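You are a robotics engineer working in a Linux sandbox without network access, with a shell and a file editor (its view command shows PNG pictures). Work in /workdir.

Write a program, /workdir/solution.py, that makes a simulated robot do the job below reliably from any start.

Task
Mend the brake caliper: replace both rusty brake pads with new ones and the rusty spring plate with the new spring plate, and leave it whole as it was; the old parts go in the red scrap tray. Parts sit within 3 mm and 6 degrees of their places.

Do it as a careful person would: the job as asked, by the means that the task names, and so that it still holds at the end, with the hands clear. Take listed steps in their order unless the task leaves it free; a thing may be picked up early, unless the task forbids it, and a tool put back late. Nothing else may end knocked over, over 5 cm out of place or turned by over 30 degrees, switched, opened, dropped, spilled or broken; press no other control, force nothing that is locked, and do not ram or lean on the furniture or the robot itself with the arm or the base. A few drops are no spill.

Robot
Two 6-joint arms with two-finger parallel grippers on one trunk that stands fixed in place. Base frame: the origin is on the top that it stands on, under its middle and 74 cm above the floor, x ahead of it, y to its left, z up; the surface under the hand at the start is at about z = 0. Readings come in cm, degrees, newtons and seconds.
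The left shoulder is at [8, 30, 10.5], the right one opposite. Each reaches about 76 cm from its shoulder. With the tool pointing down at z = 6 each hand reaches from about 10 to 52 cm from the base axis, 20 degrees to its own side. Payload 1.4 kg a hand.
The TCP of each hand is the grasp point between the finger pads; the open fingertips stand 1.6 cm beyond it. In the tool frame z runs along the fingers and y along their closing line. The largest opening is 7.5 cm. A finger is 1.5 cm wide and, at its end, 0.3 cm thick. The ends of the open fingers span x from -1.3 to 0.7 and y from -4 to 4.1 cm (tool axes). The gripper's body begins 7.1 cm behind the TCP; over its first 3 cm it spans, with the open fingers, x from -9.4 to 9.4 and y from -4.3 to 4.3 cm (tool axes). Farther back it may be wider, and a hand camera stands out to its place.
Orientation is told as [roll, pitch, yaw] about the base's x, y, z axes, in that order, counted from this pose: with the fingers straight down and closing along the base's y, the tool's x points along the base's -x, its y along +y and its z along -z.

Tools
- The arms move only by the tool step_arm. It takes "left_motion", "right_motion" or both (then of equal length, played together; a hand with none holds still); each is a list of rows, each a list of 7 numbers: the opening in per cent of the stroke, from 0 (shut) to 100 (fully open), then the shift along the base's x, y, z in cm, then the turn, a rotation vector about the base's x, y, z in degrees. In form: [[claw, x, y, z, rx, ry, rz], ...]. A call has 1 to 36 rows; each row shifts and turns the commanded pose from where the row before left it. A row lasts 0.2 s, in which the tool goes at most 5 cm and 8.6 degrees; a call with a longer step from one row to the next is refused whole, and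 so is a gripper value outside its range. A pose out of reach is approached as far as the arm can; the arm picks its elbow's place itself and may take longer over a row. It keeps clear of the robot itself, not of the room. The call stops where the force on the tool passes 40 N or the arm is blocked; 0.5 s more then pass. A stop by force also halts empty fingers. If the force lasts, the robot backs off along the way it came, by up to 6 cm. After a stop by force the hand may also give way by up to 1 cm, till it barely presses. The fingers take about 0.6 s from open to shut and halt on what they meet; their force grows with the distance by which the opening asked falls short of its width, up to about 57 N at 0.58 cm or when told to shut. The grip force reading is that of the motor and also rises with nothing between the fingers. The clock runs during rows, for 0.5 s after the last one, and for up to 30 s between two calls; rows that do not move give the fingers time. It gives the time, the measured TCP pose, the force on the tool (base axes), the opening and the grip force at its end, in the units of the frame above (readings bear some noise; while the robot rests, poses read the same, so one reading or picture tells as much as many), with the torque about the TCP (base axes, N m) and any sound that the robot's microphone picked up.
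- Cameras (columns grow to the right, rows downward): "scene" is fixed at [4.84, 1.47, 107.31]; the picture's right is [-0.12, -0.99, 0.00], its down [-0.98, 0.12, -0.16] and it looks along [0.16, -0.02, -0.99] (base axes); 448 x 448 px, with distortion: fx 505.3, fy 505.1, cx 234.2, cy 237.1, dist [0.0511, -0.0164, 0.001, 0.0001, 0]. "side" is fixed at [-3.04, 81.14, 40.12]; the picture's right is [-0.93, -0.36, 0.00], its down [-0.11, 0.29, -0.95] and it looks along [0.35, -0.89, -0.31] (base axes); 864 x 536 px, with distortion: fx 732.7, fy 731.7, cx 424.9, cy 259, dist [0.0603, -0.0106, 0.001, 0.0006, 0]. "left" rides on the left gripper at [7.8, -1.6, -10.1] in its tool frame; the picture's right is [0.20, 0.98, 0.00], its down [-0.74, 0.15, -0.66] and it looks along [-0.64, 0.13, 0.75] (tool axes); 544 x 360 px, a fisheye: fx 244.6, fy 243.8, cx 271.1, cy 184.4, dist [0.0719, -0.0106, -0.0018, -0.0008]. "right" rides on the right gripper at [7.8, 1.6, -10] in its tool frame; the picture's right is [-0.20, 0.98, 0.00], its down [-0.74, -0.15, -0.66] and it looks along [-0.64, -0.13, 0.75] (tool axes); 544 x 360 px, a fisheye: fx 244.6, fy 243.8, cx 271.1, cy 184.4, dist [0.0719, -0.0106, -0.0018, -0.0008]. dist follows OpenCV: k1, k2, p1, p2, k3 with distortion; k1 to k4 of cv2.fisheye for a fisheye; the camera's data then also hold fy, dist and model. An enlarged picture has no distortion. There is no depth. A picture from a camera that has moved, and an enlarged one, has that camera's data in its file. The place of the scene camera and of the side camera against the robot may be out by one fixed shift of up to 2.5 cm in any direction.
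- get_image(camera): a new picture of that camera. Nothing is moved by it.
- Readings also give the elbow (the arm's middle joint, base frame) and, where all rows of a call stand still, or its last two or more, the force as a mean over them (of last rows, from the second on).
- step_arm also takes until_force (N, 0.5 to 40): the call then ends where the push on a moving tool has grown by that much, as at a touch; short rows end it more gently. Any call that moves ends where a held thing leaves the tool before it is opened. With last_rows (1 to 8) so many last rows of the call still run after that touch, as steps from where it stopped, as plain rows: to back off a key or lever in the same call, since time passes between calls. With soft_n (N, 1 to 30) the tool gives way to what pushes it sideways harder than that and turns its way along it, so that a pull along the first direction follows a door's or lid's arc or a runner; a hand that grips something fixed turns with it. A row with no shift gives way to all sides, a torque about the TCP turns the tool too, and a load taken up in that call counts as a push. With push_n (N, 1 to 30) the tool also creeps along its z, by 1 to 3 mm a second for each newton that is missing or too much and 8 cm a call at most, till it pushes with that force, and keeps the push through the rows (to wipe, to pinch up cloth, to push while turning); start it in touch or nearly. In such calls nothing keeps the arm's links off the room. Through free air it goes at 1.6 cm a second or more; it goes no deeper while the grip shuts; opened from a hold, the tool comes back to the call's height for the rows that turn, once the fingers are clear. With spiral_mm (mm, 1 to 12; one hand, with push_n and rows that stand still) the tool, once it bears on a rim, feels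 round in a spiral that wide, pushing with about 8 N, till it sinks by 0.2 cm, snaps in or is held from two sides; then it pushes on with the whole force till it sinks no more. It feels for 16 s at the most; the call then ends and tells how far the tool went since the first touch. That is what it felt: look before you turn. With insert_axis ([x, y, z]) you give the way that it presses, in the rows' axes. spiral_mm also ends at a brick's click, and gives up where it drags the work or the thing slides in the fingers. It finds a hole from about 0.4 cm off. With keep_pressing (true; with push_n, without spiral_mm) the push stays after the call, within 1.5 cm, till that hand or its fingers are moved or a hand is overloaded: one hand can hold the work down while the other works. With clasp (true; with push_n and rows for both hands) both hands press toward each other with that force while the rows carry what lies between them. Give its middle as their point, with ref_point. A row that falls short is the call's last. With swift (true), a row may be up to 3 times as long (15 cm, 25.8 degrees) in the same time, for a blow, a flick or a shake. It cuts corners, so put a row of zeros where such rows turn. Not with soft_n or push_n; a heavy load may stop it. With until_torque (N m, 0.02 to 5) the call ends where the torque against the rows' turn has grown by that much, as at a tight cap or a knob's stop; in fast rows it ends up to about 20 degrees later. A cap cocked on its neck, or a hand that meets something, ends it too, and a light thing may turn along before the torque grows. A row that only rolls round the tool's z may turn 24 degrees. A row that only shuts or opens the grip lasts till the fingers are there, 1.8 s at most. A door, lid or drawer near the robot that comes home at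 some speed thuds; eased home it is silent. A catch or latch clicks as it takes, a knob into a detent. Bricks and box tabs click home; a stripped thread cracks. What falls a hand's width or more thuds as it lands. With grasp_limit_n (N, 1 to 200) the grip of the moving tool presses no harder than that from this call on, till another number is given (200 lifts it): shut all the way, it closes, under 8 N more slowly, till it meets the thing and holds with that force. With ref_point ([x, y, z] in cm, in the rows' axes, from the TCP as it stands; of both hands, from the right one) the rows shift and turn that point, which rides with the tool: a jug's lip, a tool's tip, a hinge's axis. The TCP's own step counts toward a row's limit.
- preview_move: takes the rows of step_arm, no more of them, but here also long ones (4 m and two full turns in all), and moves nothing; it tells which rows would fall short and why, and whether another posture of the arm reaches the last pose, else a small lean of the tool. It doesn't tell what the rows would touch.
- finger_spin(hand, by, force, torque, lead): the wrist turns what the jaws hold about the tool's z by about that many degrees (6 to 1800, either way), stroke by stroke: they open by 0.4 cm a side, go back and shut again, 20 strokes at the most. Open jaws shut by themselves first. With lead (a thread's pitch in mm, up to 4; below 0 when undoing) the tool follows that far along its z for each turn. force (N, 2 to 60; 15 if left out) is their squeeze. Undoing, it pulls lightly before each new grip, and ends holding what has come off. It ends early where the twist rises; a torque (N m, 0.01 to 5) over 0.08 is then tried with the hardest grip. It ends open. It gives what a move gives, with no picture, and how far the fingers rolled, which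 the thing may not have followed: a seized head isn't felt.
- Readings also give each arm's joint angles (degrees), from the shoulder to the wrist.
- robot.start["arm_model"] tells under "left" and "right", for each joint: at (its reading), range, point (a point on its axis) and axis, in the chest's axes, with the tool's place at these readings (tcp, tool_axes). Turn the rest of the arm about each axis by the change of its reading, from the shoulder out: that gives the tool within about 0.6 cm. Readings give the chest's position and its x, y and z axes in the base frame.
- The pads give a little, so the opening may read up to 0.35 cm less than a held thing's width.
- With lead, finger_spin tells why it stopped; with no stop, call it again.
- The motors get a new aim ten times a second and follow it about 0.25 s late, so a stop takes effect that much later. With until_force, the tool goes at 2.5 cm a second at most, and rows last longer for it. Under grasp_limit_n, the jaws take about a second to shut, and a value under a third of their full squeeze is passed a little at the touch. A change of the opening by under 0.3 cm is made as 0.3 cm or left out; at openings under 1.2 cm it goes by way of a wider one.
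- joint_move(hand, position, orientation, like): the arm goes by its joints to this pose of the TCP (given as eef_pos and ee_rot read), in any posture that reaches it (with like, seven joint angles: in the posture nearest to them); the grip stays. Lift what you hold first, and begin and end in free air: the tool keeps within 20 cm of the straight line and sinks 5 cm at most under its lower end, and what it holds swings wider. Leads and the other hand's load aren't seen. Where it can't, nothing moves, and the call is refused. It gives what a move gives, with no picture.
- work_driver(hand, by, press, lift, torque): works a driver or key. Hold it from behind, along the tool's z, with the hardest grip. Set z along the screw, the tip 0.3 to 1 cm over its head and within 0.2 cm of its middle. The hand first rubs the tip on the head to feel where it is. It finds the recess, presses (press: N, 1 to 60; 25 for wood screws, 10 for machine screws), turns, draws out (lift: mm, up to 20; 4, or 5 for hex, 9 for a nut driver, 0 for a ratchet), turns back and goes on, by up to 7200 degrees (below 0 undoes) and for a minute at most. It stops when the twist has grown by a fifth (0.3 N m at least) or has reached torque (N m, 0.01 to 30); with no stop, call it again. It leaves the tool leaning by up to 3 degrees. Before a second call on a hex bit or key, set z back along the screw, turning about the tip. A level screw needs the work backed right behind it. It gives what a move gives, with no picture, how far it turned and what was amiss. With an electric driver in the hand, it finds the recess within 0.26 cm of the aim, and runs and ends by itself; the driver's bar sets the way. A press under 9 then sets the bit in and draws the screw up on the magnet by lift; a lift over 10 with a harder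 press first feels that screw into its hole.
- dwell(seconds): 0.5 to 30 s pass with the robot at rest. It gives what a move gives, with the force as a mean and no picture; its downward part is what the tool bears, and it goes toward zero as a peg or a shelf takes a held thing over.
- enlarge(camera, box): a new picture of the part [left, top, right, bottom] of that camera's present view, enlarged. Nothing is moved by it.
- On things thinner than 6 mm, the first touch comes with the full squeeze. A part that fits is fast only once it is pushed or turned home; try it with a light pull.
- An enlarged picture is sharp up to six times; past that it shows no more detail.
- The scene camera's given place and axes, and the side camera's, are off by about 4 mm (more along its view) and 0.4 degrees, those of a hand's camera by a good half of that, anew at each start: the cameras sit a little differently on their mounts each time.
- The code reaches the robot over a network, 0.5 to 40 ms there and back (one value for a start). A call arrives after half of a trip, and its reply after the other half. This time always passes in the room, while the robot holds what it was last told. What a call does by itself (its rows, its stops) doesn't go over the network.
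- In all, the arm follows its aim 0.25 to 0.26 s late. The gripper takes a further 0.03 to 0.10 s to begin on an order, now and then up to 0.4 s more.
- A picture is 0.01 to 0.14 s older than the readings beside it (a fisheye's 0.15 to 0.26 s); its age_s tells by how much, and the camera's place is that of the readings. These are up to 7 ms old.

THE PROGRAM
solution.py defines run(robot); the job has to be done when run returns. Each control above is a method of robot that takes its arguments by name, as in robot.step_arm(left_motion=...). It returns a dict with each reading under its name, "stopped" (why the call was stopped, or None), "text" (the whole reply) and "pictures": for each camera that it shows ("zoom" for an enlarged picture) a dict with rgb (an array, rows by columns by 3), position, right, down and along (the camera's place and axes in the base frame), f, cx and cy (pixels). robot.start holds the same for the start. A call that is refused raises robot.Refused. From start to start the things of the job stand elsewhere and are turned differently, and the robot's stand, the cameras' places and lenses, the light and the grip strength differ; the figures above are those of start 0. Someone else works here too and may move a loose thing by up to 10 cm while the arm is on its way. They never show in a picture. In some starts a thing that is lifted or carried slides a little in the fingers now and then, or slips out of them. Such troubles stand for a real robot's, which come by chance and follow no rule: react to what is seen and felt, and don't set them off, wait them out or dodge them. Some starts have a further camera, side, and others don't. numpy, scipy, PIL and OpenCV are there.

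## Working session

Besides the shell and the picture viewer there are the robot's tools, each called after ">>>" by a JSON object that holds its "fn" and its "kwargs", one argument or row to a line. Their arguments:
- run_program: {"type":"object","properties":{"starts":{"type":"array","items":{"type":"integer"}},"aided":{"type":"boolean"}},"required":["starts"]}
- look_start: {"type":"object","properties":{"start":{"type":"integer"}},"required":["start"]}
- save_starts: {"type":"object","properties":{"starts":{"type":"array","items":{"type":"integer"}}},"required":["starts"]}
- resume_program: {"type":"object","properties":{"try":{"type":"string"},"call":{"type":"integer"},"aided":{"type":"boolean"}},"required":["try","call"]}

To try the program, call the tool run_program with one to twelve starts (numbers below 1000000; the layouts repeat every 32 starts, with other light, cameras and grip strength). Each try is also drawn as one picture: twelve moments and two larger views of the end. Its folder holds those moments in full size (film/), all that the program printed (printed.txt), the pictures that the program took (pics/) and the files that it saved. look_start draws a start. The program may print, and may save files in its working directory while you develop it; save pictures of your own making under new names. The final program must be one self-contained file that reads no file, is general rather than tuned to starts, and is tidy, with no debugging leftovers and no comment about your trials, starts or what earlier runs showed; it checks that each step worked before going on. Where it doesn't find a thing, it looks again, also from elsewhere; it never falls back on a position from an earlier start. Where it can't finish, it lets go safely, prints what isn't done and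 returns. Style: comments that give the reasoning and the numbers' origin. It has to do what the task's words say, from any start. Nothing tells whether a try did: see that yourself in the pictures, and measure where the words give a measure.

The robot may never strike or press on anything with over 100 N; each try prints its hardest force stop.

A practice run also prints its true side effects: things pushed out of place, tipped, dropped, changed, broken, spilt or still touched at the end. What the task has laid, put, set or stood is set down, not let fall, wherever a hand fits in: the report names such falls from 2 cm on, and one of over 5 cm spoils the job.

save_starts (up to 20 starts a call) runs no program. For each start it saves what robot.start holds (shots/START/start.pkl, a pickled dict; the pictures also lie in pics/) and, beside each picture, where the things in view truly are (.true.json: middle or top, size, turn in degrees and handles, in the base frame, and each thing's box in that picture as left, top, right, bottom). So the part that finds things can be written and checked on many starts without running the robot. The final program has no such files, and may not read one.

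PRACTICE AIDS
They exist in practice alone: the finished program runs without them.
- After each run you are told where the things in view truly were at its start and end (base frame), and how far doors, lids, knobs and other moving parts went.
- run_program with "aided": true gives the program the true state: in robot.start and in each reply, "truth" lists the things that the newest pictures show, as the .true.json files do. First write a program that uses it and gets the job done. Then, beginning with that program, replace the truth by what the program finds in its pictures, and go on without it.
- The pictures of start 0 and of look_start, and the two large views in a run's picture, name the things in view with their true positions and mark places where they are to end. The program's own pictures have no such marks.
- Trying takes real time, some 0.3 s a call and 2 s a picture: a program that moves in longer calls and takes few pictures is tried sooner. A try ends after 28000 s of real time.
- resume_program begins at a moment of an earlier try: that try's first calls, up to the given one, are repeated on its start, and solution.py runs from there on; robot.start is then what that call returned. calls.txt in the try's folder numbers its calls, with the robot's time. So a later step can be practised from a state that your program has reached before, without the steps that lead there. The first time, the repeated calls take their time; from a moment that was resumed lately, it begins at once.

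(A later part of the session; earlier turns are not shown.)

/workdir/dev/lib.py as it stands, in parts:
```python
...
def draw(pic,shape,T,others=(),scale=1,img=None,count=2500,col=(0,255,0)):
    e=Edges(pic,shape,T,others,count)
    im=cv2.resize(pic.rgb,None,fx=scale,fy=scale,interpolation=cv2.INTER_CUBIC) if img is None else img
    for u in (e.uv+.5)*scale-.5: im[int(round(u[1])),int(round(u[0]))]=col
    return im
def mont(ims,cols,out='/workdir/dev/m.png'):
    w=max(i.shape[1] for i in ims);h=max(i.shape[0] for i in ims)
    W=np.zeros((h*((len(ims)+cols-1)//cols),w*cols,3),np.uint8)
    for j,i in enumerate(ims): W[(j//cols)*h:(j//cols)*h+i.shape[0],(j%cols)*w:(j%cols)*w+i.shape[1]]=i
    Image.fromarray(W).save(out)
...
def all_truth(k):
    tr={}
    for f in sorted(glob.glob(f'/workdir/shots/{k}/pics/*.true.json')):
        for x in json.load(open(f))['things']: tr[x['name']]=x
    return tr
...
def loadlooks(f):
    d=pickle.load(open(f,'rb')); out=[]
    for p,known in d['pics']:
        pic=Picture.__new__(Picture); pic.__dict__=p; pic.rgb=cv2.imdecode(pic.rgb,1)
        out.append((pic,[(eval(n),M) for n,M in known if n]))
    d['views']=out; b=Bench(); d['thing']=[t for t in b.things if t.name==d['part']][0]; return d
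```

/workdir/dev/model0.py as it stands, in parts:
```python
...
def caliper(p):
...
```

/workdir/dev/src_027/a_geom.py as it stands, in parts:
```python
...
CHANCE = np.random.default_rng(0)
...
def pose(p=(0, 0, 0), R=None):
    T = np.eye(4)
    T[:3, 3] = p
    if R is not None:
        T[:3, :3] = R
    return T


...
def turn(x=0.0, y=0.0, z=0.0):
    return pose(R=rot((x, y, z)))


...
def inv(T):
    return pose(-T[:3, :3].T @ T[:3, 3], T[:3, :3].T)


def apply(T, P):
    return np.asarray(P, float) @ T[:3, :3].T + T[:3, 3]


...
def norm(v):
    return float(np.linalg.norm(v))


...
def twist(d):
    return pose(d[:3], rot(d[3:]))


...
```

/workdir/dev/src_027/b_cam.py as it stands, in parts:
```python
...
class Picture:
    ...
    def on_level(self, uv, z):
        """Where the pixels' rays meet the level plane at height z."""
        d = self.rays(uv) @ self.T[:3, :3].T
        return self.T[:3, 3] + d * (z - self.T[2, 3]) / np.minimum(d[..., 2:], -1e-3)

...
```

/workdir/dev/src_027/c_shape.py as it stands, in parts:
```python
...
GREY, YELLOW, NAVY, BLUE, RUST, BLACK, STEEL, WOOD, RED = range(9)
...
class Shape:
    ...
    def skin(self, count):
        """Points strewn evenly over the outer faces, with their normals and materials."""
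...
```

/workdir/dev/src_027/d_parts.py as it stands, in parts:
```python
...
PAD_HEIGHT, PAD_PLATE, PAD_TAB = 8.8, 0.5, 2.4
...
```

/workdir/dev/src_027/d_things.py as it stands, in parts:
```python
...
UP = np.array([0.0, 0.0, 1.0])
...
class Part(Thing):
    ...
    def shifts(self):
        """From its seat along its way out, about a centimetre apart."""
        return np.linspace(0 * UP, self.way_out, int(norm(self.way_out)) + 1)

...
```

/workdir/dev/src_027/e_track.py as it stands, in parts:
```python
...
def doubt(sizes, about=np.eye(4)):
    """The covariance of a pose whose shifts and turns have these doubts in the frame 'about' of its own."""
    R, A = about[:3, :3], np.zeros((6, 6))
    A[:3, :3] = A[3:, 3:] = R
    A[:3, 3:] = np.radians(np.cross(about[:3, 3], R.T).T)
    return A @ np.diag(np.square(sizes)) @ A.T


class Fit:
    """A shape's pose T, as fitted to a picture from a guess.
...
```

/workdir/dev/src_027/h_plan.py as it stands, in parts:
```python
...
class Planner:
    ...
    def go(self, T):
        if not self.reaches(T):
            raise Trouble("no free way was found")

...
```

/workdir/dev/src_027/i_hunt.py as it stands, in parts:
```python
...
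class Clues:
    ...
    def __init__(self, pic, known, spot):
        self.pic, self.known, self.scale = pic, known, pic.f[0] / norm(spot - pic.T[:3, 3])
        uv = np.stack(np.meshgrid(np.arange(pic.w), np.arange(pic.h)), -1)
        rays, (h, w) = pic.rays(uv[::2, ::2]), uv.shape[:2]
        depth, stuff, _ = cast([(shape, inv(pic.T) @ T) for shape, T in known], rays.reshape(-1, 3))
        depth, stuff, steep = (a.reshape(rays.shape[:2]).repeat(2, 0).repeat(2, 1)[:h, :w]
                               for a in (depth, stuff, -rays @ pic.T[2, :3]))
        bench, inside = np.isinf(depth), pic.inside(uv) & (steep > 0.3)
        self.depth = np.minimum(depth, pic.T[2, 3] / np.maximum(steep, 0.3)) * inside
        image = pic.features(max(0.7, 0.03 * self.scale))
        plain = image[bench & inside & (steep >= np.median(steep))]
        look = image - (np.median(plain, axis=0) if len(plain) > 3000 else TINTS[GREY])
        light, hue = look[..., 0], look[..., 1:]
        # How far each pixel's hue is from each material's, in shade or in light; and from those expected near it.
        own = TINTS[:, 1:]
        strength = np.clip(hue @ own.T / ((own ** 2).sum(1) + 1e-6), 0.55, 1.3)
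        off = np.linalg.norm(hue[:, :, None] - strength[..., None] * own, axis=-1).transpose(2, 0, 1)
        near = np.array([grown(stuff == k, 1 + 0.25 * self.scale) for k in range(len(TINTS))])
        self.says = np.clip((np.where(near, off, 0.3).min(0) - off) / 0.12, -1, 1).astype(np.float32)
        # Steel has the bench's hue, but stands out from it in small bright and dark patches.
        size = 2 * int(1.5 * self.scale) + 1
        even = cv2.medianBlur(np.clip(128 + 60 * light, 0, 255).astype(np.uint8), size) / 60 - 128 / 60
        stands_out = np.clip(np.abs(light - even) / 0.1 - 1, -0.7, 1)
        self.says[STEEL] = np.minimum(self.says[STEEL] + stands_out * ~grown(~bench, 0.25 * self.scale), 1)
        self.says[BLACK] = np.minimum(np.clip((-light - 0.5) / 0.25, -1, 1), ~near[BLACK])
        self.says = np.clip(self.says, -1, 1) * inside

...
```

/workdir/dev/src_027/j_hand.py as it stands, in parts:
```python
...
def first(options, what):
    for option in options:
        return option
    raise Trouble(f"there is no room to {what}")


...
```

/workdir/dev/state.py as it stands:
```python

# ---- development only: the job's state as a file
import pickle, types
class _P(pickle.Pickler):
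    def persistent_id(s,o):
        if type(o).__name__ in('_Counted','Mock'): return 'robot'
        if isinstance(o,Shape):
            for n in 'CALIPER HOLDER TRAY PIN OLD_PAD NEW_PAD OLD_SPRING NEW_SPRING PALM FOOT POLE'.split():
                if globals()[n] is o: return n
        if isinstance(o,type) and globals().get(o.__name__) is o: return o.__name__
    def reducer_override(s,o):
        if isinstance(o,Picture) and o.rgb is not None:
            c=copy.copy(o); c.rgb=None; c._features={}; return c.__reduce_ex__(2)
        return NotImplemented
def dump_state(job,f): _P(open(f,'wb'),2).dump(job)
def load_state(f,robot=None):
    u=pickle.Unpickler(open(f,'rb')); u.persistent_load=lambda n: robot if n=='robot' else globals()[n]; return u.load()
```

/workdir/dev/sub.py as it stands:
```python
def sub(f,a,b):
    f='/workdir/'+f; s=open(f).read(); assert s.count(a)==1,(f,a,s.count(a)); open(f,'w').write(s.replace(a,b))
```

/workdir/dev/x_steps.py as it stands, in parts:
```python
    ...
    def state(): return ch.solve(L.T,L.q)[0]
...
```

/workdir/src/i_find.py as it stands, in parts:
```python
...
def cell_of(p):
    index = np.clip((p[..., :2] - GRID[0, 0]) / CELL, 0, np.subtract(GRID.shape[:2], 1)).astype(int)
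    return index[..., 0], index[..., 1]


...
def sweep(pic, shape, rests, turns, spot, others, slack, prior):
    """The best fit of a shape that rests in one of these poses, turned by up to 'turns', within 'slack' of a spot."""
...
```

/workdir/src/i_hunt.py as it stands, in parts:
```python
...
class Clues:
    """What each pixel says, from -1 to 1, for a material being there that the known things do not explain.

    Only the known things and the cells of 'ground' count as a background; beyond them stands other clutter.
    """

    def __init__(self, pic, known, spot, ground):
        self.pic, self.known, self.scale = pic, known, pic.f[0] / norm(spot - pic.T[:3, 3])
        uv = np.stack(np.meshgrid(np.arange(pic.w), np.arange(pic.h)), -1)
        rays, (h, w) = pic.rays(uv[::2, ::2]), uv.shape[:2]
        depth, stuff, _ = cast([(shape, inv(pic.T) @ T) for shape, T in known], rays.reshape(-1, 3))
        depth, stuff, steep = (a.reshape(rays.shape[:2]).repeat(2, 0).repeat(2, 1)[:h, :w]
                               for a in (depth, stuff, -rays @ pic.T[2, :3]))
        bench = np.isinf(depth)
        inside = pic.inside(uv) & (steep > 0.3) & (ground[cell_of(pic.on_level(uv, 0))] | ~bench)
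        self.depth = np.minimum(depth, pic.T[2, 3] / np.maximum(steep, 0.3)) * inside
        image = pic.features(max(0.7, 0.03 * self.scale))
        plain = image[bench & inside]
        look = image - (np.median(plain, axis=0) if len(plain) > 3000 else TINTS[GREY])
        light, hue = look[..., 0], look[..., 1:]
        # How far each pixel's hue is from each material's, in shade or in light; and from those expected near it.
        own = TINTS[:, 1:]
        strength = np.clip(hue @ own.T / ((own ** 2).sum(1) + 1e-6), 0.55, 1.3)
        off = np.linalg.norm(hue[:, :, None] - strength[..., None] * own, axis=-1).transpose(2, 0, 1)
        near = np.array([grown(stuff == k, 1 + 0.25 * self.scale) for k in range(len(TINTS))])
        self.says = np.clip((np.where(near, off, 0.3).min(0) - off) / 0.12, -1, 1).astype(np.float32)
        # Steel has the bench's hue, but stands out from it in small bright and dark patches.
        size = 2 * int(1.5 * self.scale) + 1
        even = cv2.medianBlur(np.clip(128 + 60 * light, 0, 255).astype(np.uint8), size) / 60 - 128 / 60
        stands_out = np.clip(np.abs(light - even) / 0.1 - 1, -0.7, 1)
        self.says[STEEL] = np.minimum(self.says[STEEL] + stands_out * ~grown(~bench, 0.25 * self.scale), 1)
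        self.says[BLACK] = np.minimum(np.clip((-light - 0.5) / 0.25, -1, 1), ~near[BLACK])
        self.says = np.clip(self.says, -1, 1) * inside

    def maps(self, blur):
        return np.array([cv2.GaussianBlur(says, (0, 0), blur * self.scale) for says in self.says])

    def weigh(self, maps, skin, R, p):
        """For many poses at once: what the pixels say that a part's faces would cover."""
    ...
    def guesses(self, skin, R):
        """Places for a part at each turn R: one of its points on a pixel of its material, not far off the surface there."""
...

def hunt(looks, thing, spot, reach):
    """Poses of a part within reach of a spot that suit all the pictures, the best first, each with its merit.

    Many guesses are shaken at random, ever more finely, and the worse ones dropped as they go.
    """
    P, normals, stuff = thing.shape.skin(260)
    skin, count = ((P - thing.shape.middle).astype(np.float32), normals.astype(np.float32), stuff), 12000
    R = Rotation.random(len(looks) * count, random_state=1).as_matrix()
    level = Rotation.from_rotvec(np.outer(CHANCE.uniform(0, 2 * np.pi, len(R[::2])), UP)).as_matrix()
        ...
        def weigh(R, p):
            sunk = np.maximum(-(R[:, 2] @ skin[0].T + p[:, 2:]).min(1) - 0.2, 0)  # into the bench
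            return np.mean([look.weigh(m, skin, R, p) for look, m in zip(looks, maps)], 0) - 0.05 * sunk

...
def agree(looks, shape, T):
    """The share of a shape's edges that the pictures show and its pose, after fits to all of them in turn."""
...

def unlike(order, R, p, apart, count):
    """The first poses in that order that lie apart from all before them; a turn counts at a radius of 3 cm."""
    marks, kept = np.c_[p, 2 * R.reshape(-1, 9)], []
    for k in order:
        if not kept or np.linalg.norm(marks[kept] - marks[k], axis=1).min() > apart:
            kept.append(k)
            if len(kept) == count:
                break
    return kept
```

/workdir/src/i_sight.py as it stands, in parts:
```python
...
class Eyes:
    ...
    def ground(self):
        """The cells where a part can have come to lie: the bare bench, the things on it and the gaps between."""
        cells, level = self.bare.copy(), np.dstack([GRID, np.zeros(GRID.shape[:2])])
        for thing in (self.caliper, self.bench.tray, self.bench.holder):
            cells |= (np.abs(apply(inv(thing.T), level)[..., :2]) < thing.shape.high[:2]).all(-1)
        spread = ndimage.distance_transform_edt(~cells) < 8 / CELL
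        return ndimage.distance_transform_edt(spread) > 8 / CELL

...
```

View /workdir/dev/m.png

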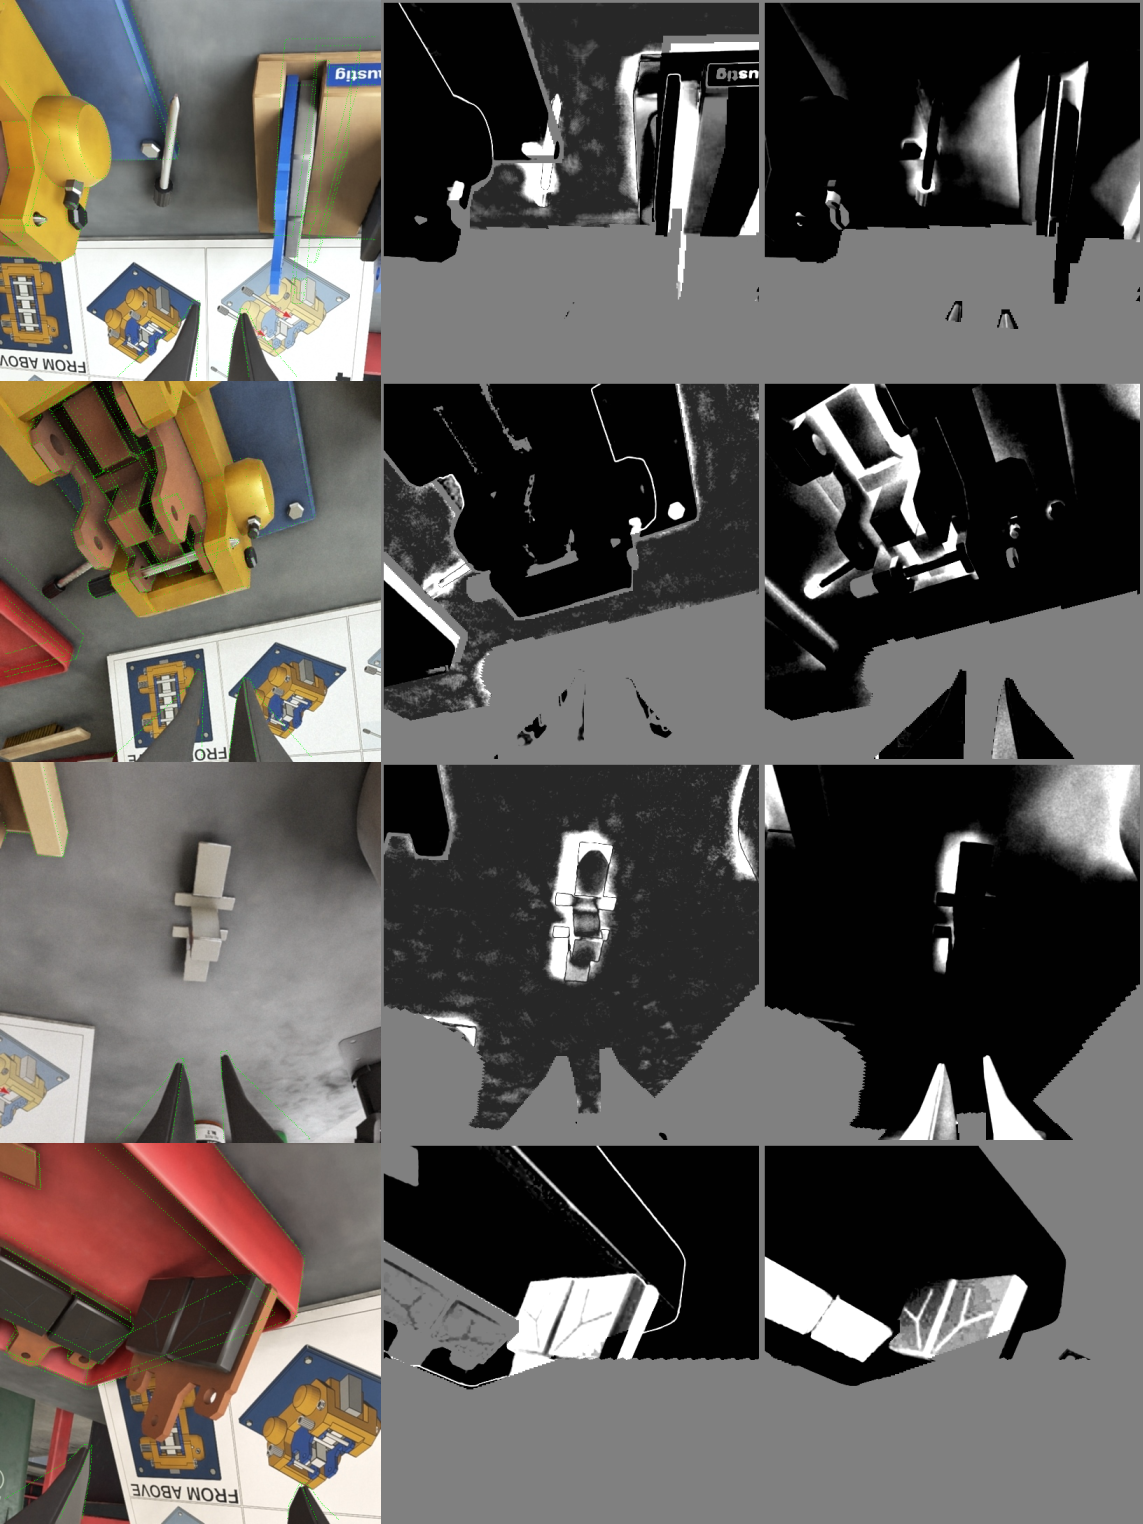

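```bash
cd /workdir && grep -n -A6 "===== relocate" runs/027_start30/log.txt | head -30; grep -E "SWEEP|  -> " runs/027_start30/log.txt | head -30; python3 -c "
exec(open('dev/lib.py').read())
for k in (30,5):
  for n,x in all_truth(k).items(): print(k,n,x.get('centre'),x.get('yaw'))"; grep -E "SWEEP|  -> " runs/027_start5/log.txt | head -30
```

```text
97:===== relocate pin #102 218s
98-    reaches   travel T [-13.88   1.77  14.44] e [ 0.05 -0.03  0.13] [-0.1  0.1  0.3] f [2. 4. 3.] w 1.51  #103
99-  f040_HOLDER sight 0.26 451 [-0.81  0.55 -0.01  0.14  0.18  0.62]
100-    reaches   travel T [-9.33 -0.18 15.83] e [ 0.17 -0.08  0.15] [-0.3  0.1 -0.3] f [-5. -2. -3.] w 1.51  #107
101-    reaches   travel T [-17.95  -0.64  16.22] e [-0.01  0.05  0.09] [ 0.  -0.1 -0. ] f [1. 3. 2.] w 1.51  #110
102-  L041_PIN close [41.98 18.34 16.62] 3 truth [([39.6, 15.1, 1.4], -135.0, 98), ([35.3, 6.1, 8.4], -90.0, 90)]
103-     agree 0 0.10 [41.92 18.07 15.98] up [-0.05  0.05  1.  ]
--
137:===== relocate pin #144 289s
138-    reaches   travel T [-12.02  12.93  15.7 ] e [-0.02 -0.09 -0.21] [-0.1 -0.2 -0.1] f [1. 7. 4.] w 2.92  #145
139-  f048_HOLDER sight 0.69 204 [0.02 0.06 0.07 0.07 0.03 0.42]
140-    reaches   travel T [-11.35   5.2   15.61] e [-0.19  0.   -0.02] [-0.1  0.1  0. ] f [2. 4. 3.] w 2.92  #149
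141-    reaches   travel T [-16.93   6.9   15.65] e [-0.01  0.02  0.02] [ 0.2  0.  -0. ] f [ 1. -0. -1.] w 2.92  #152
142-  L049_PIN close [49.87 17.96  0.34] 3 truth [([39.6, 15.1, 1.4], -135.0, 98), ([35.3, 6.1, 8.4], -90.0, 90)]
143-     agree 0 0.33 [50.33 18.04  0.07] up [-0.05  0.02  1.  ]
--
202:===== relocate pin #206 354s
203-    reaches   travel T [ 7.23  0.13 18.33] e [ 0.21 -0.04 -0.02] [-0.2 -0.2  0.1] f [6. 4. 4.] w 1.51  #207
204-    reaches   travel T [ 8.62 -6.14 15.35] e [-0.15 -0.01 -0.06] [-0.1  0.1 -0.2] f [7. 1. 2.] w 1.51  #210
205-    reaches   travel T [ 0.76  1.12 17.34] e [-0.13 -0.16 -0.29] [-0.3 -0.   0.3] f [3. 5. 3.] w 1.51  #213
206-  L055_PIN close [35.62 -4.    8.57] 3 truth [([39.5, 41.5, 0.5], -62.0, 87), ([43.9, -1.2, 0.5], -21.0, 88)]
207-     agree 0 0.06 [36.19 -4.46  8.68] up [-0.    0.34  0.94]
208-     agree 1 0.51 [44.25 -0.74  0.58] up [ 0.03 -0.52  0.85]
--
291:===== relocate rusty pad #297 475s
292-    reaches   travel T [25.77  2.93 14.8 ] e [-0.06  0.18 -0.16] [-0.1  0.1 -0.1] f [ 3.  1. -3.] w 7.49  #298
293-  f068_TRAY sight 0.36 534 [-0.37  0.21  0.17  0.2  -0.23 -0.04]
294-    reaches   travel T [29.87  0.35 11.16] e [-0.02 -0.18  0.32] [-0.1 -0.3  0. ] f [1. 0. 3.] w 7.49  #302
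295-    reaches   travel T [26.06  7.29 10.81] e [ 0.07 -0.07 -0.02] [ 0.1 -0.2  0.2] f [1. 1. 2.] w 7.49  #305
296-  L069_OLD_PAD close [ 41.82 -30.54   9.2 ] 3 truth [([40.4, -34.5, 3.6], -90.0, 52), ([31.5, 8.8, 7.2], 90.0, 0)]
  f002_CALIPER SWEEP scene [31.  -0.5] 0.36 176 [34.79  3.53 -0.01] yaw -94 tilt 1 9.0s
  f003_CALIPER SWEEP scene [ 60.5 -37. ] 0.25 398 [ 66.77 -36.89   0.08] yaw 85 tilt 2 5.9s
  f004_CALIPER SWEEP scene [39. 28.] 0.18 358 [48.08 18.33 -0.39] yaw -5 tilt 1 7.0s
  f006_CALIPER SWEEP side [ 61.  -39.5] 0.22 684 [ 65.8  -38.73   0.06] yaw 97 tilt 1 5.3s
  f007_CALIPER SWEEP side [30. 18.] 0.57 142 [33.78 10.74  0.5 ] yaw 91 tilt 0 4.2s
  -> [('caliper', [33.8, 10.7, 0.5], 91)] [[0.0, 0.0, 0.0], [0.0, 0.0, 0.0]]
  f008_CALIPER SWEEP hand [33.78 10.74] 0.22 712 [30.99  6.53 -0.  ] yaw -91 tilt 3 4.2s
  f010_CALIPER SWEEP hand [33.78 10.74] 0.54 700 [31.04  6.61 -0.56] yaw -92 tilt 1 4.6s
  f020_CALIPER SWEEP scene [31.64  7.23] 0.47 171 [32.6   5.41  1.22] yaw -91 tilt 1 1.2s
  f021_CALIPER SWEEP side [31.64  7.23] 0.55 143 [33.52 10.37  0.72] yaw -89 tilt 1 1.0s
  -> [('caliper', [31.6, 7.2, 0.0], -89)] [[-1.0, 1.7, -1.2], [-1.9, -3.1, -0.7]]
  f023_TRAY SWEEP scene [ 39. -25.] 0.55 664 [ 35.68 -25.49   0.32] yaw 90 tilt 1 6.5s
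  f024_HOLDER SWEEP scene [47.5 25. ] 0.60 751 [39.18 27.19  0.88] yaw -92 tilt 0 2.0s
  f025_NEW_SPRING SWEEP scene [ 22.5 -13. ] 0.17 105 [ 27.   -15.86   0.07] yaw -90 tilt 0 3.0s
  f026_NEW_SPRING SWEEP scene [ 53. -59.] 0.26 323 [ 50.59 -61.35  -0.07] yaw 32 tilt 0 3.3s
  f027_NEW_SPRING SWEEP scene [ 32.5 -11. ] 0.15 293 [ 29.54 -14.43   0.04] yaw 87 tilt 0 3.0s
  f029_NEW_SPRING SWEEP side [ 25.  -40.5] 0.26 198 [ 24.9  -35.16   0.04] yaw 167 tilt 0 3.8s
  f030_NEW_SPRING SWEEP side [29.5 22. ] 0.55 13 [36.03 30.56  1.89] yaw -29 tilt 108 3.7s
  f031_NEW_SPRING SWEEP side [  4. -42.] 0.13 93 [  5.92 -33.3    1.96] yaw -44 tilt 108 3.8s
  f033_NEW_SPRING SWEEP hand [17. 21.] 0.62 191 [16.43 21.62  0.  ] yaw 38 tilt 0 2.7s
  -> [('tray', [35.7, -25.5, 0.3], 90), ('pad holder', [39.2, 27.2, 0.9], -92), ('new spring plate', [16.4, 21.6, 0.0], 38)] [[-1.0, 1.7, -1.2], [-1.9, -3.1, -0.7]]
  -> [('pin', [49.5, 21.1, 0.4], 97)] [[-1.0, 1.7, -1.2], [-1.9, -3.1, -0.7]]
  -> [('pin', [42.6, 14.4, 1.0], -21)] [[-1.0, 1.7, -1.2], [-1.9, -3.1, -0.7]]
  -> [('pin', [43.3, -3.8, 0.5], -112)] [[-1.0, 1.7, -1.2], [-1.9, -3.1, -0.7]]
  -> [('rusty pad', [41.0, -31.3, 0.4], -89)] [[-1.0, 1.7, -1.2], [-1.9, -3.1, -0.7]]
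  -> [('rusty pad', [40.9, -31.3, 0.4], -90)] [[-1.0, 1.7, -1.2], [-1.9, -3.1, -0.7]]
  -> [('rusty pad', [41.0, -31.2, 0.4], -90)] [[-1.0, 1.7, -1.2], [-1.9, -3.1, -0.7]]
  -> [('rusty pad', [41.0, -31.3, 0.4], -90)] [[-1.0, 1.7, -1.2], [-1.9, -3.1, -0.7]]
  -> [('rusty pad', [41.0, -31.3, 0.6], -90)] [[-1.0, 1.7, -1.2], [-1.9, -3.1, -0.7]]
  -> [('rusty pad', [40.9, -31.3, 0.4], -90)] [[-1.0, 1.7, -1.2], [-1.9, -3.1, -0.7]]
30 new blue brake pad [40.5, 28.4, 4.8] 88.0
30 new spring plate [16.5, 21.5, 1.7] -143.0
30 pad pin [35.3, 6.1, 8.4] -90.0
30 rusty brake pad [31.5, 8.8, 7.2] 90.0
30 rusty spring plate [31.5, 7.0, 8.9] -90.0
30 red scrap tray inside None -90.0
30 pad holder [40.4, 25.6, 1.2] -92.0
30 red scrap tray [35.0, -24.5, 1.8] -90.0
30 caliper brush [62.9, -35.5, 1.9] -81.0
30 leaflet [60.3, 9.3, 13.3] -86.0
30 pad paste tub [66.0, 49.0, 2.8] -102.0
30 caliper cleaner aerosol [67.0, 62.0, 10.0] -82.0
5 new blue brake pad [31.0, 28.3, 4.8] 88.0
5 new spring plate [15.8, 7.2, 1.7] -12.0
5 pad pin [35.3, 6.1, 8.4] -90.0
5 rusty brake pad [31.5, 8.8, 7.2] 90.0
5 rusty spring plate [31.5, 7.0, 8.9] -90.0
5 red scrap tray inside None -90.0
5 red scrap tray [35.0, -24.5, 1.8] -90.0
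5 pad holder [31.0, 25.5, 1.2] -92.0
5 caliper brush [62.9, -35.5, 1.9] -81.0
5 leaflet [59.7, 9.5, 13.3] -93.0
5 caliper cleaner aerosol [67.0, 62.0, 10.0] -82.0
  f002_CALIPER SWEEP scene [32.   8.5] 0.59 865 [30.58  7.49  2.18] yaw -90 tilt 1 13.9s
  -> [('caliper', [30.6, 7.5, 2.2], -90)] [[0.0, 0.0, 0.0], [0.0, 0.0, 0.0]]
  f003_CALIPER SWEEP hand [30.58  7.49] 0.52 714 [31.68  7.51  0.05] yaw -87 tilt 0 6.3s
  f014_CALIPER SWEEP scene [30.85  6.71] 0.61 864 [30.61  7.51  2.06] yaw 90 tilt 1 4.9s
  f015_CALIPER SWEEP side [30.85  6.71] 0.47 621 [31.2   7.31  2.07] yaw -90 tilt 0 5.0s
  -> [('caliper', [30.9, 6.7, 0.0], -91)] [[0.2, -0.8, -2.1], [-0.3, -0.6, -2.1]]
  f017_TRAY SWEEP scene [ 35.  -24.5] 0.49 664 [ 33.58 -23.76   0.03] yaw 180 tilt 0 8.3s
  f018_HOLDER SWEEP scene [32. 27.] 0.67 920 [30.36 25.22 -0.1 ] yaw -92 tilt 0 3.8s
  f019_NEW_SPRING SWEEP scene [15.   6.5] 0.82 431 [15.08  7.01 -0.  ] yaw -13 tilt 0 3.4s
  -> [('tray', [33.6, -23.8, 0.0], 180), ('pad holder', [30.4, 25.2, -0.1], -92), ('new spring plate', [15.1, 7.0, -0.0], -13)] [[0.2, -0.8, -2.1], [-0.3, -0.6, -2.1]]
  -> [('pin', [35.4, -11.7, 3.3], -176)] [[0.2, -0.8, -2.1], [-0.3, -0.6, -2.1]]
  -> [('pin', [37.5, -8.7, 1.0], -79)] [[0.2, -0.8, -2.1], [-0.3, -0.6, -2.1]]
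  -> [('pin', [40.5, 36.0, 0.8], 9)] [[0.2, -0.8, -2.1], [-0.3, -0.6, -2.1]]
```

```bash
cd /workdir && python3 - <<'E'
exec(open('dev/sub.py').read())
sub('src/i_hunt.py','''def unlike(order''','''def pinpoint(looks, part, spot, guesses):
    """The score and pose of the best fit near a spot: from given guesses, from a hunt, and from the resting poses."""
    shape, hunted = part.shape, [T for T, _ in hunt(looks, part, spot, 10)]
    found = [agree(looks, shape, T) for T in guesses + hunted]
    for look, p in zip(looks, [apply(T, shape.middle) for T in hunted[:1]] + [spot]):
        if max(score for score, _ in found) < 0.5:
            fit = sweep(look.pic, shape, part.rests, 360, p[:2], look.known, 5, [1, 1, 0.5, 3, 3, 6])
            found += [agree(looks, shape, fit.T)] if fit else []
    # A fit often ends beside the right pose, or with the part the wrong way round.
    for k in range(45):
        found.sort(key=lambda f: -f[0])
        if found[0][0] > 0.5 and k > 2:
            break
        over = turn(*90 * CHANCE.integers(1, 4) * np.eye(3)[CHANCE.integers(3)]) if k % 2 else np.eye(4)
        shaken = twist(CHANCE.normal(size=6) * np.repeat([0.4, 7], 3)) @ over
        found.append(agree(looks, shape, found[k // 2 % 3][1] @ pose(shape.middle) @ shaken @ pose(-shape.middle)))
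    return max(found, key=lambda f: f[0])


def unlike(order''')
E
cat > dev/t15.py <<'E'
exec(open('/workdir/dev/lib.py').read()); exec(open('/workdir/dev/state.py').read())
import re
for f in sys.argv[1:]:
    d=loadlooks(f); th=d['thing']; j=load_state(sorted(glob.glob(os.path.dirname(f)+'/state_*.pkl'))[0]); g=j.ground()
    if not d['truth'] or len(d['views'])<2 or not d['close']: continue
    spot=np.r_[d['spot'][:2], np.interp(norm(d['spot'][:2] - j.caliper.T[:2, 3]), (6, 16), (8, 2))]
    t=time.time(); looks=[Clues(p,k,spot,g) for p,k in d['views']]
    err=lambda T:min(norm(apply(T,th.shape.middle)-c) for c,_,_ in d['truth'])
    s,T=pinpoint(looks,th,spot,[d['T']]*3)
    P, normals, stuff = th.shape.skin(400); skin=(P.astype(np.float32),normals.astype(np.float32),stuff)
    m=np.mean([l.weigh(l.maps(.07),skin,T[None,:3,:3],T[None,:3,3]) for l in looks])
    print(f[-28:].ljust(28),len(looks),'truth at %2.0f'%min(norm(spot[:2]-c[:2]) for c,_,_ in d['truth']),'| %.2f m%.3f e%.1f'%(s,m,err(T)),'%.0fs'%(time.time()-t),flush=True)
E
R=runs/027_start; (OMP_NUM_THREADS=1 python3 dev/t15.py ${R}30/L0[456]*.pkl ${R}5/L*.pkl ${R}9/L0[5-9]*.pkl ${R}9/L1*.pkl > /tmp/a.txt 2>&1 & OMP_NUM_THREADS=1 python3 dev/t15.py  ${R}28/L0*.pkl >/tmp/b.txt 2>&1; wait; cat /tmp/a.txt /tmp/b.txt) 
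```

```text
uns/027_start30/L041_PIN.pkl 3 truth at  4 | 0.40 m-0.044 e8.5 14s
uns/027_start30/L044_PIN.pkl 3 truth at 21 | 0.51 m0.000 e20.3 7s
uns/027_start30/L046_PIN.pkl 3 truth at  8 | 0.49 m0.052 e0.6 13s
uns/027_start30/L049_PIN.pkl 3 truth at 11 | 0.51 m0.033 e2.4 7s
uns/027_start30/L055_PIN.pkl 3 truth at  9 | 0.55 m0.122 e0.6 5s
027_start30/L069_OLD_PAD.pkl 3 truth at  4 | 0.58 m0.150 e0.7 6s
runs/027_start5/L030_PIN.pkl 3 truth at  3 | 0.26 m0.044 e3.3 11s
runs/027_start5/L033_PIN.pkl 2 truth at 13 | 0.51 m0.000 e10.2 7s
runs/027_start5/L036_PIN.pkl 3 truth at  8 | 0.60 m0.207 e1.0 5s
runs/027_start5/L047_PIN.pkl 3 truth at  1 | 0.61 m0.086 e0.6 4s
runs/027_start9/L050_PIN.pkl 3 truth at  6 | 0.53 m0.132 e0.4 4s
7_start9/L056_OLD_SPRING.pkl 3 truth at  1 | 0.57 m0.198 e0.4 5s
/027_start9/L076_OLD_PAD.pkl 3 truth at  2 | 0.52 m0.233 e0.5 10s
/027_start9/L082_NEW_PAD.pkl 3 truth at  0 | 0.42 m0.007 e0.4 25s
7_start9/L099_NEW_SPRING.pkl 3 truth at  2 | 0.55 m0.054 e0.4 11s
7_start9/L102_NEW_SPRING.pkl 3 truth at 31 | 0.23 m0.000 e35.0 13s
7_start9/L106_NEW_SPRING.pkl 3 truth at  3 | 0.55 m0.146 e0.5 5s
runs/027_start9/L117_PIN.pkl 3 truth at  2 | 0.53 m0.032 e3.2 14s
runs/027_start9/L124_PIN.pkl 3 truth at  2 | 0.38 m0.014 e11.1 13s
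uns/027_start28/L026_PIN.pkl 3 truth at  4 | 0.56 m0.107 e0.4 5s
uns/027_start28/L034_PIN.pkl 3 truth at 14 | 0.30 m0.003 e21.7 13s
uns/027_start28/L036_PIN.pkl 3 truth at 40 | 0.24 m0.000 e43.0 12s
uns/027_start28/L037_PIN.pkl 3 truth at 20 | 0.43 m0.006 e32.0 12s
uns/027_start28/L039_PIN.pkl 3 truth at 39 | 0.34 m0.000 e38.1 11s
uns/027_start28/L042_PIN.pkl 3 truth at 42 | 0.21 m0.000 e43.0 12s
uns/027_start28/L044_PIN.pkl 3 truth at  2 | 0.51 m0.210 e0.3 9s
_start28/L054_OLD_SPRING.pkl 3 truth at  6 | 0.62 m0.157 e0.4 5s
027_start28/L058_OLD_PAD.pkl 3 truth at  0 | 0.48 m0.159 e0.7 25s
027_start28/L062_OLD_PAD.pkl 3 truth at  2 | 0.41 m0.047 e4.6 21s
027_start28/L067_OLD_PAD.pkl 3 truth at  0 | 0.32 m0.002 e2.2 21s
027_start28/L069_OLD_PAD.pkl 3 truth at  2 | 0.15 m0.008 e9.4 23s
027_start28/L073_OLD_PAD.pkl 3 truth at  5 | 0.31 m0.013 e3.4 24s
027_start28/L076_OLD_PAD.pkl 3 truth at  1 | 0.51 m0.082 e0.5 11s
027_start28/L077_OLD_PAD.pkl 3 truth at 63 | 0.32 m-0.001 e58.5 28s
027_start28/L080_OLD_PAD.pkl 3 truth at  2 | 0.26 m0.099 e0.5 24s
027_start28/L085_OLD_PAD.pkl 3 truth at  0 | 0.49 m-0.001 e0.4 21s
027_start28/L086_OLD_PAD.pkl 3 truth at 63 | 0.28 m0.000 e61.3 21s
027_start28/L088_OLD_PAD.pkl 3 truth at 38 | 0.25 m0.000 e36.9 21s
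027_start28/L089_OLD_PAD.pkl 3 truth at 46 | 0.43 m0.000 e46.9 20s
027_start28/L093_OLD_PAD.pkl 3 truth at 36 | 0.35 m0.000 e73.5 8s
```

```bash
cd /workdir && python3 - <<'E'
s=open('src/i_hunt.py').read()
a=s.index('def hunt(looks'); b=s.index('def unlike(order')
new='''def unlike(order, R, p, apart, count):
    """The first poses in that order that lie apart from all before them; a turn counts at a radius of 3 cm."""
    marks, kept = np.c_[p, 2 * R.reshape(-1, 9)], []
    for k in order:
        if not kept or np.linalg.norm(marks[kept] - marks[k], axis=1).min() > apart:
            kept.append(k)
            if len(kept) == count:
                break
    return kept


class Hunt:
    """The search for a part's pose in the clues of several pictures."""

    def __init__(self, looks, part):
        self.looks, self.part, self.middle, self.maps = looks, part, pose(part.shape.middle), {}
        P, normals, stuff = part.shape.skin(260)
        self.skin = (P - part.shape.middle).astype(np.float32), normals.astype(np.float32), stuff

    def weigh(self, R, p, blur):
        """How well the colours suit the part at these turns and middles; about 0.2 where all of them do."""
        if blur not in self.maps:
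            self.maps[blur] = [look.maps(blur) for look in self.looks]
        says = [look.weigh(maps, self.skin, R, p) for look, maps in zip(self.looks, self.maps[blur])]
        sunk = np.maximum(-(R[:, 2] @ self.skin[0].T + p[:, 2:]).min(1) - 0.2, 0)  # into the bench
        return np.mean(says, 0) - 0.05 * sunk

    def by_colour(self, spot, reach):
        """Poses within reach of a spot that suit the colours, the best first.

        Many guesses are shaken at random, ever more finely, and the worse ones dropped as they go.
        """
        rests, count = np.array(self.part.rests)[:, :3, :3], 12000 * len(self.looks)
        R = Rotation.from_quat(CHANCE.normal(size=(count, 4))).as_matrix()
        level = Rotation.from_rotvec(np.outer(CHANCE.uniform(0, 2 * np.pi, count // 2), UP)).as_matrix()
        R[::2] = level @ CHANCE.choice(rests, count // 2)
        p = np.vstack([look.guesses(self.skin, some) for look, some in zip(self.looks, np.split(R, len(self.looks)))])
        keep = CHANCE.permutation(np.flatnonzero(np.linalg.norm(p[:, :2] - spot[:2], axis=1) < reach))[:8000]
        if not len(keep):
            return []
        R, p = R[keep], p[keep]
        for blur, survivors, shakes in [(0.5, 500, 12), (0.3, 150, 25), (0.15, 50, 40), (0.07, 20, 50)]:
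            score = self.weigh(R, p, blur)
            keep = unlike(np.argsort(-score), R, p, 1.5 if survivors < 200 else 0.8, survivors)
            R, p, score = R[keep], p[keep], score[keep]
            for _ in range(shakes):
                step = CHANCE.normal(size=(2, len(p), 3)) * CHANCE.exponential(blur, (2, len(p), 1))
                R2, p2 = Rotation.from_rotvec(step[0] / 3).as_matrix() @ R, p + step[1]
                new = self.weigh(R2, p2, blur)
                better = new > score
                R[better], p[better], score[better] = R2[better], p2[better], new[better]
        return [pose(p[k], R[k]) @ inv(self.middle) for k in unlike(np.argsort(-score), R, p, 1.5, 8)]

    def by_edges(self, T):
        """The share of the part's edges that the pictures show, and its pose, after fits to all of them in turn."""
        spread, fits = doubt([0.5] * 3 + [8] * 3, self.middle), []
        sway = doubt([0.12] * 3 + [0.4] * 3, self.middle)  # by which the arm's calibration errs from view to view
        for slack, look in itertools.product((0.7, 0.3), self.looks):
            fits.append(Fit(look.pic, self.part.shape, T, look.known, slack, spread + sway))
            T, spread = fits[-1].T, fits[-1].spread
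        # Some edges suit by chance, so a pose that shows only a few counts for less.
        last = fits[-len(self.looks):]
        return sum(fit.score * fit.count for fit in last) / (sum(fit.count for fit in last) + 40), T

    def by_both(self, guess):
        """Any straight edge suits a part of the outline, so a pose that was searched for needs the colours too."""
        score, T = self.by_edges(guess)
        colour = self.weigh(T[None, :3, :3], (T @ self.middle)[None, :3, 3], 0.07)[0]
        return score * np.interp(colour, (-0.03, 0.08), (0.35, 1)), T

    def best(self, spot, likely):
        """The score and pose of the best fit: at one of the likely poses, or anyhow near a spot."""
        shape, hunted = self.part.shape, self.by_colour(spot, 10)
        found = [self.by_edges(T) for T in likely] + [self.by_both(T) for T in hunted]
        for look, p in zip(self.looks, [apply(T, shape.middle) for T in hunted[:1]] + [spot]):
            if max(score for score, _ in found) < 0.5:
                fit = sweep(look.pic, shape, self.part.rests, 360, p[:2], look.known, 5, [1, 1, 0.5, 3, 3, 6])
                found += [self.by_both(fit.T)] if fit else []
        # A fit often ends beside the right pose, or with the part the wrong way round.
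        for k in range(60):
            found.sort(key=lambda f: -f[0])
            if found[0][0] > 0.5 and k > 5:
                break
            over = turn(*90 * CHANCE.integers(1, 4) * CHANCE.choice(np.eye(3))) if k % 2 else np.eye(4)
            shaken = twist(CHANCE.normal(size=6) * np.r_[0.15 * (shape.high - shape.low), 7, 7, 7]) @ over
            found.append(self.by_both(found[k // 2 % 3][1] @ self.middle @ shaken @ inv(self.middle)))
        return max(found, key=lambda f: f[0])


'''
open('src/i_hunt.py','w').write(s[:a]+new)
E
cat > dev/t15.py <<'E'
exec(open('/workdir/dev/lib.py').read()); exec(open('/workdir/dev/state.py').read())
import re
for f in sys.argv[1:]:
    d=loadlooks(f); th=d['thing']; j=load_state(sorted(glob.glob(os.path.dirname(f)+'/state_*.pkl'))[0]); g=j.ground()
    if not d['truth'] or len(d['views'])<2 or not d['close']: continue
    spot=np.r_[d['spot'][:2], np.interp(norm(d['spot'][:2] - j.caliper.T[:2, 3]), (6, 16), (8, 2))]
    if min(norm(spot[:2]-c[:2]) for c,_,_ in d['truth'])>35: continue
    t=time.time(); H=Hunt([Clues(p,k,spot,g) for p,k in d['views']],th)
    err=lambda T:min(norm(apply(T,th.shape.middle)-c) for c,_,_ in d['truth'])
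    s,T=H.best(spot,[d['T']]+[d['seat']@pose(x) for x in th.shifts()])
    m=H.weigh(T[None,:3,:3],(T@H.middle)[None,:3,3],.07)[0]
    print(f[-28:].ljust(28),len(H.looks),'truth at %2.0f'%min(norm(spot[:2]-c[:2]) for c,_,_ in d['truth']),'| %.2f m%.3f e%.1f'%(s,m,err(T)),'%.0fs'%(time.time()-t),flush=True)
E
R=runs/027_start; (OMP_NUM_THREADS=1 python3 dev/t15.py ${R}30/L0[456]*.pkl ${R}5/L*.pkl ${R}9/L0[5-9]*.pkl ${R}9/L1*.pkl > /tmp/a.txt 2>&1 & OMP_NUM_THREADS=1 python3 dev/t15.py  ${R}28/L0*.pkl >/tmp/b.txt 2>&1; wait; cat /tmp/a.txt /tmp/b.txt) 
```

```text
uns/027_start30/L041_PIN.pkl 3 truth at  4 | 0.25 m0.084 e5.7 15s
uns/027_start30/L044_PIN.pkl 3 truth at 21 | 0.25 m-0.001 e15.3 16s
uns/027_start30/L046_PIN.pkl 3 truth at  8 | 0.19 m0.032 e16.0 12s
uns/027_start30/L049_PIN.pkl 3 truth at 11 | 0.40 m0.043 e2.6 13s
uns/027_start30/L055_PIN.pkl 3 truth at  9 | 0.56 m0.128 e0.6 6s
027_start30/L069_OLD_PAD.pkl 3 truth at  4 | 0.58 m0.168 e0.7 5s
runs/027_start5/L030_PIN.pkl 3 truth at  3 | 0.22 m0.076 e3.8 13s
runs/027_start5/L033_PIN.pkl 2 truth at 13 | 0.35 m0.080 e6.8 9s
runs/027_start5/L036_PIN.pkl 3 truth at  8 | 0.61 m0.198 e1.1 5s
runs/027_start5/L047_PIN.pkl 3 truth at  1 | 0.60 m0.095 e0.5 4s
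runs/027_start9/L050_PIN.pkl 3 truth at  6 | 0.53 m0.138 e0.5 4s
7_start9/L056_OLD_SPRING.pkl 3 truth at  1 | 0.56 m0.185 e0.4 5s
/027_start9/L076_OLD_PAD.pkl 3 truth at  2 | 0.52 m0.229 e0.5 9s
/027_start9/L082_NEW_PAD.pkl 3 truth at  0 | 0.30 m0.033 e0.6 24s
7_start9/L099_NEW_SPRING.pkl 3 truth at  2 | 0.44 m0.045 e0.4 24s
7_start9/L102_NEW_SPRING.pkl 3 truth at 31 | 0.12 m0.000 e33.1 15s
7_start9/L106_NEW_SPRING.pkl 3 truth at  3 | 0.55 m0.136 e0.5 5s
runs/027_start9/L117_PIN.pkl 3 truth at  2 | 0.60 m0.102 e0.3 6s
runs/027_start9/L124_PIN.pkl 3 truth at  2 | 0.54 m0.034 e0.3 6s
uns/027_start28/L026_PIN.pkl 3 truth at  4 | 0.56 m0.108 e0.5 7s
uns/027_start28/L034_PIN.pkl 3 truth at 14 | 0.17 m0.000 e22.6 12s
uns/027_start28/L037_PIN.pkl 3 truth at 20 | 0.41 m0.075 e28.2 14s
uns/027_start28/L044_PIN.pkl 3 truth at  2 | 0.50 m0.204 e0.4 13s
_start28/L054_OLD_SPRING.pkl 3 truth at  6 | 0.62 m0.158 e0.4 5s
027_start28/L058_OLD_PAD.pkl 3 truth at  0 | 0.47 m0.139 e0.7 26s
027_start28/L062_OLD_PAD.pkl 3 truth at  2 | 0.11 m0.112 e4.2 24s
027_start28/L067_OLD_PAD.pkl 3 truth at  0 | 0.33 m0.076 e0.7 22s
027_start28/L069_OLD_PAD.pkl 3 truth at  2 | 0.34 m0.060 e0.1 26s
027_start28/L073_OLD_PAD.pkl 3 truth at  5 | 0.13 m0.000 e6.6 25s
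027_start28/L076_OLD_PAD.pkl 3 truth at  1 | 0.18 m0.035 e2.2 21s
027_start28/L080_OLD_PAD.pkl 3 truth at  2 | 0.15 m0.041 e3.3 23s
027_start28/L085_OLD_PAD.pkl 3 truth at  0 | 0.16 m0.000 e6.3 23s
```

```bash
cd /workdir && python3 - <<'E'
exec(open('dev/sub.py').read())
sub('src/i_hunt.py','''        bench = np.isinf(depth)
        inside = pic.inside(uv) & (steep > 0.3) & (ground[cell_of(pic.on_level(uv, 0))] | ~bench)
''','''        bench, inside = np.isinf(depth), pic.inside(uv) & (steep > 0.3)
        backed = ground[cell_of(pic.on_level(uv, 0))] | ~bench
        inside &= backed | ground[cell_of(pic.on_level(uv, PAD_HEIGHT))]
''')
sub('src/i_hunt.py','''        plain = image[bench & inside]
''','''        plain = image[bench & inside & backed]
''')
sub('src/i_hunt.py','''        self.says = np.clip(self.says, -1, 1) * inside
''','''        self.says = np.clip(self.says, -1, 1) * inside
        self.says[[GREY, STEEL, BLACK]] *= backed
''')
sub('src/i_hunt.py','''    Only the known things and the cells of 'ground' count as a background; beyond them stands other clutter.
''','''    Only what is above the cells of 'ground' counts; against the clutter beyond them, only colours do.
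''')
E
cat > dev/t17.py <<'E'
exec(open('/workdir/dev/lib.py').read()); exec(open('/workdir/dev/state.py').read())
ims=[]
for f in sys.argv[1:]:
    d=loadlooks(f); th=d['thing']; j=load_state(sorted(glob.glob(os.path.dirname(f)+'/state_*.pkl'))[0]); g=j.ground()
    spot=np.r_[d['spot'][:2], np.interp(norm(d['spot'][:2] - j.caliper.T[:2, 3]), (6, 16), (8, 2))]
    H=Hunt([Clues(p,k,spot,g) for p,k in d['views']],th)
    s,T=H.best(spot,[d['T']]+[d['seat']@pose(x) for x in th.shifts()]); print(f,s,apply(T,th.shape.middle),d['truth'])
    for p,k in d['views']:
        im=p.rgb.copy()
        for sh,M in k: im=draw(p,sh,inv(p.T)@M,img=im,count=500,col=(255,0,255))
        ims.append(draw(p,th.shape,inv(p.T)@T,img=im))
mont([cv2.resize(i,None,fx=.75,fy=.75,interpolation=cv2.INTER_AREA) for i in ims],3)
E
R=runs/027_start; python3 dev/t17.py ${R}28/L037*.pkl ${R}28/L062*.pkl ${R}5/L033*.pkl
```

```text
runs/027_start28/L037_PIN.pkl 0.34700799112741837 [44.12 -2.49  0.5 ] [([15.5, 3.1, 0.5], -161.0, 88), ([32.2, 22.8, 0.5], -11.0, 87)]
runs/027_start28/L062_OLD_PAD.pkl 0.12303706844792149 [ 44.98 -21.15   5.69] [([40.4, -31.3, 2.6], -88.0, 69), ([43.1, -19.7, 6.2], 1.0, 20)]
runs/027_start5/L033_PIN.pkl 0.3375738353444667 [ 38.36 -10.92   4.35] [([37.8, -5.1, 1.0], -164.0, 94), ([35.3, 6.1, 8.4], -90.0, 90)]
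```

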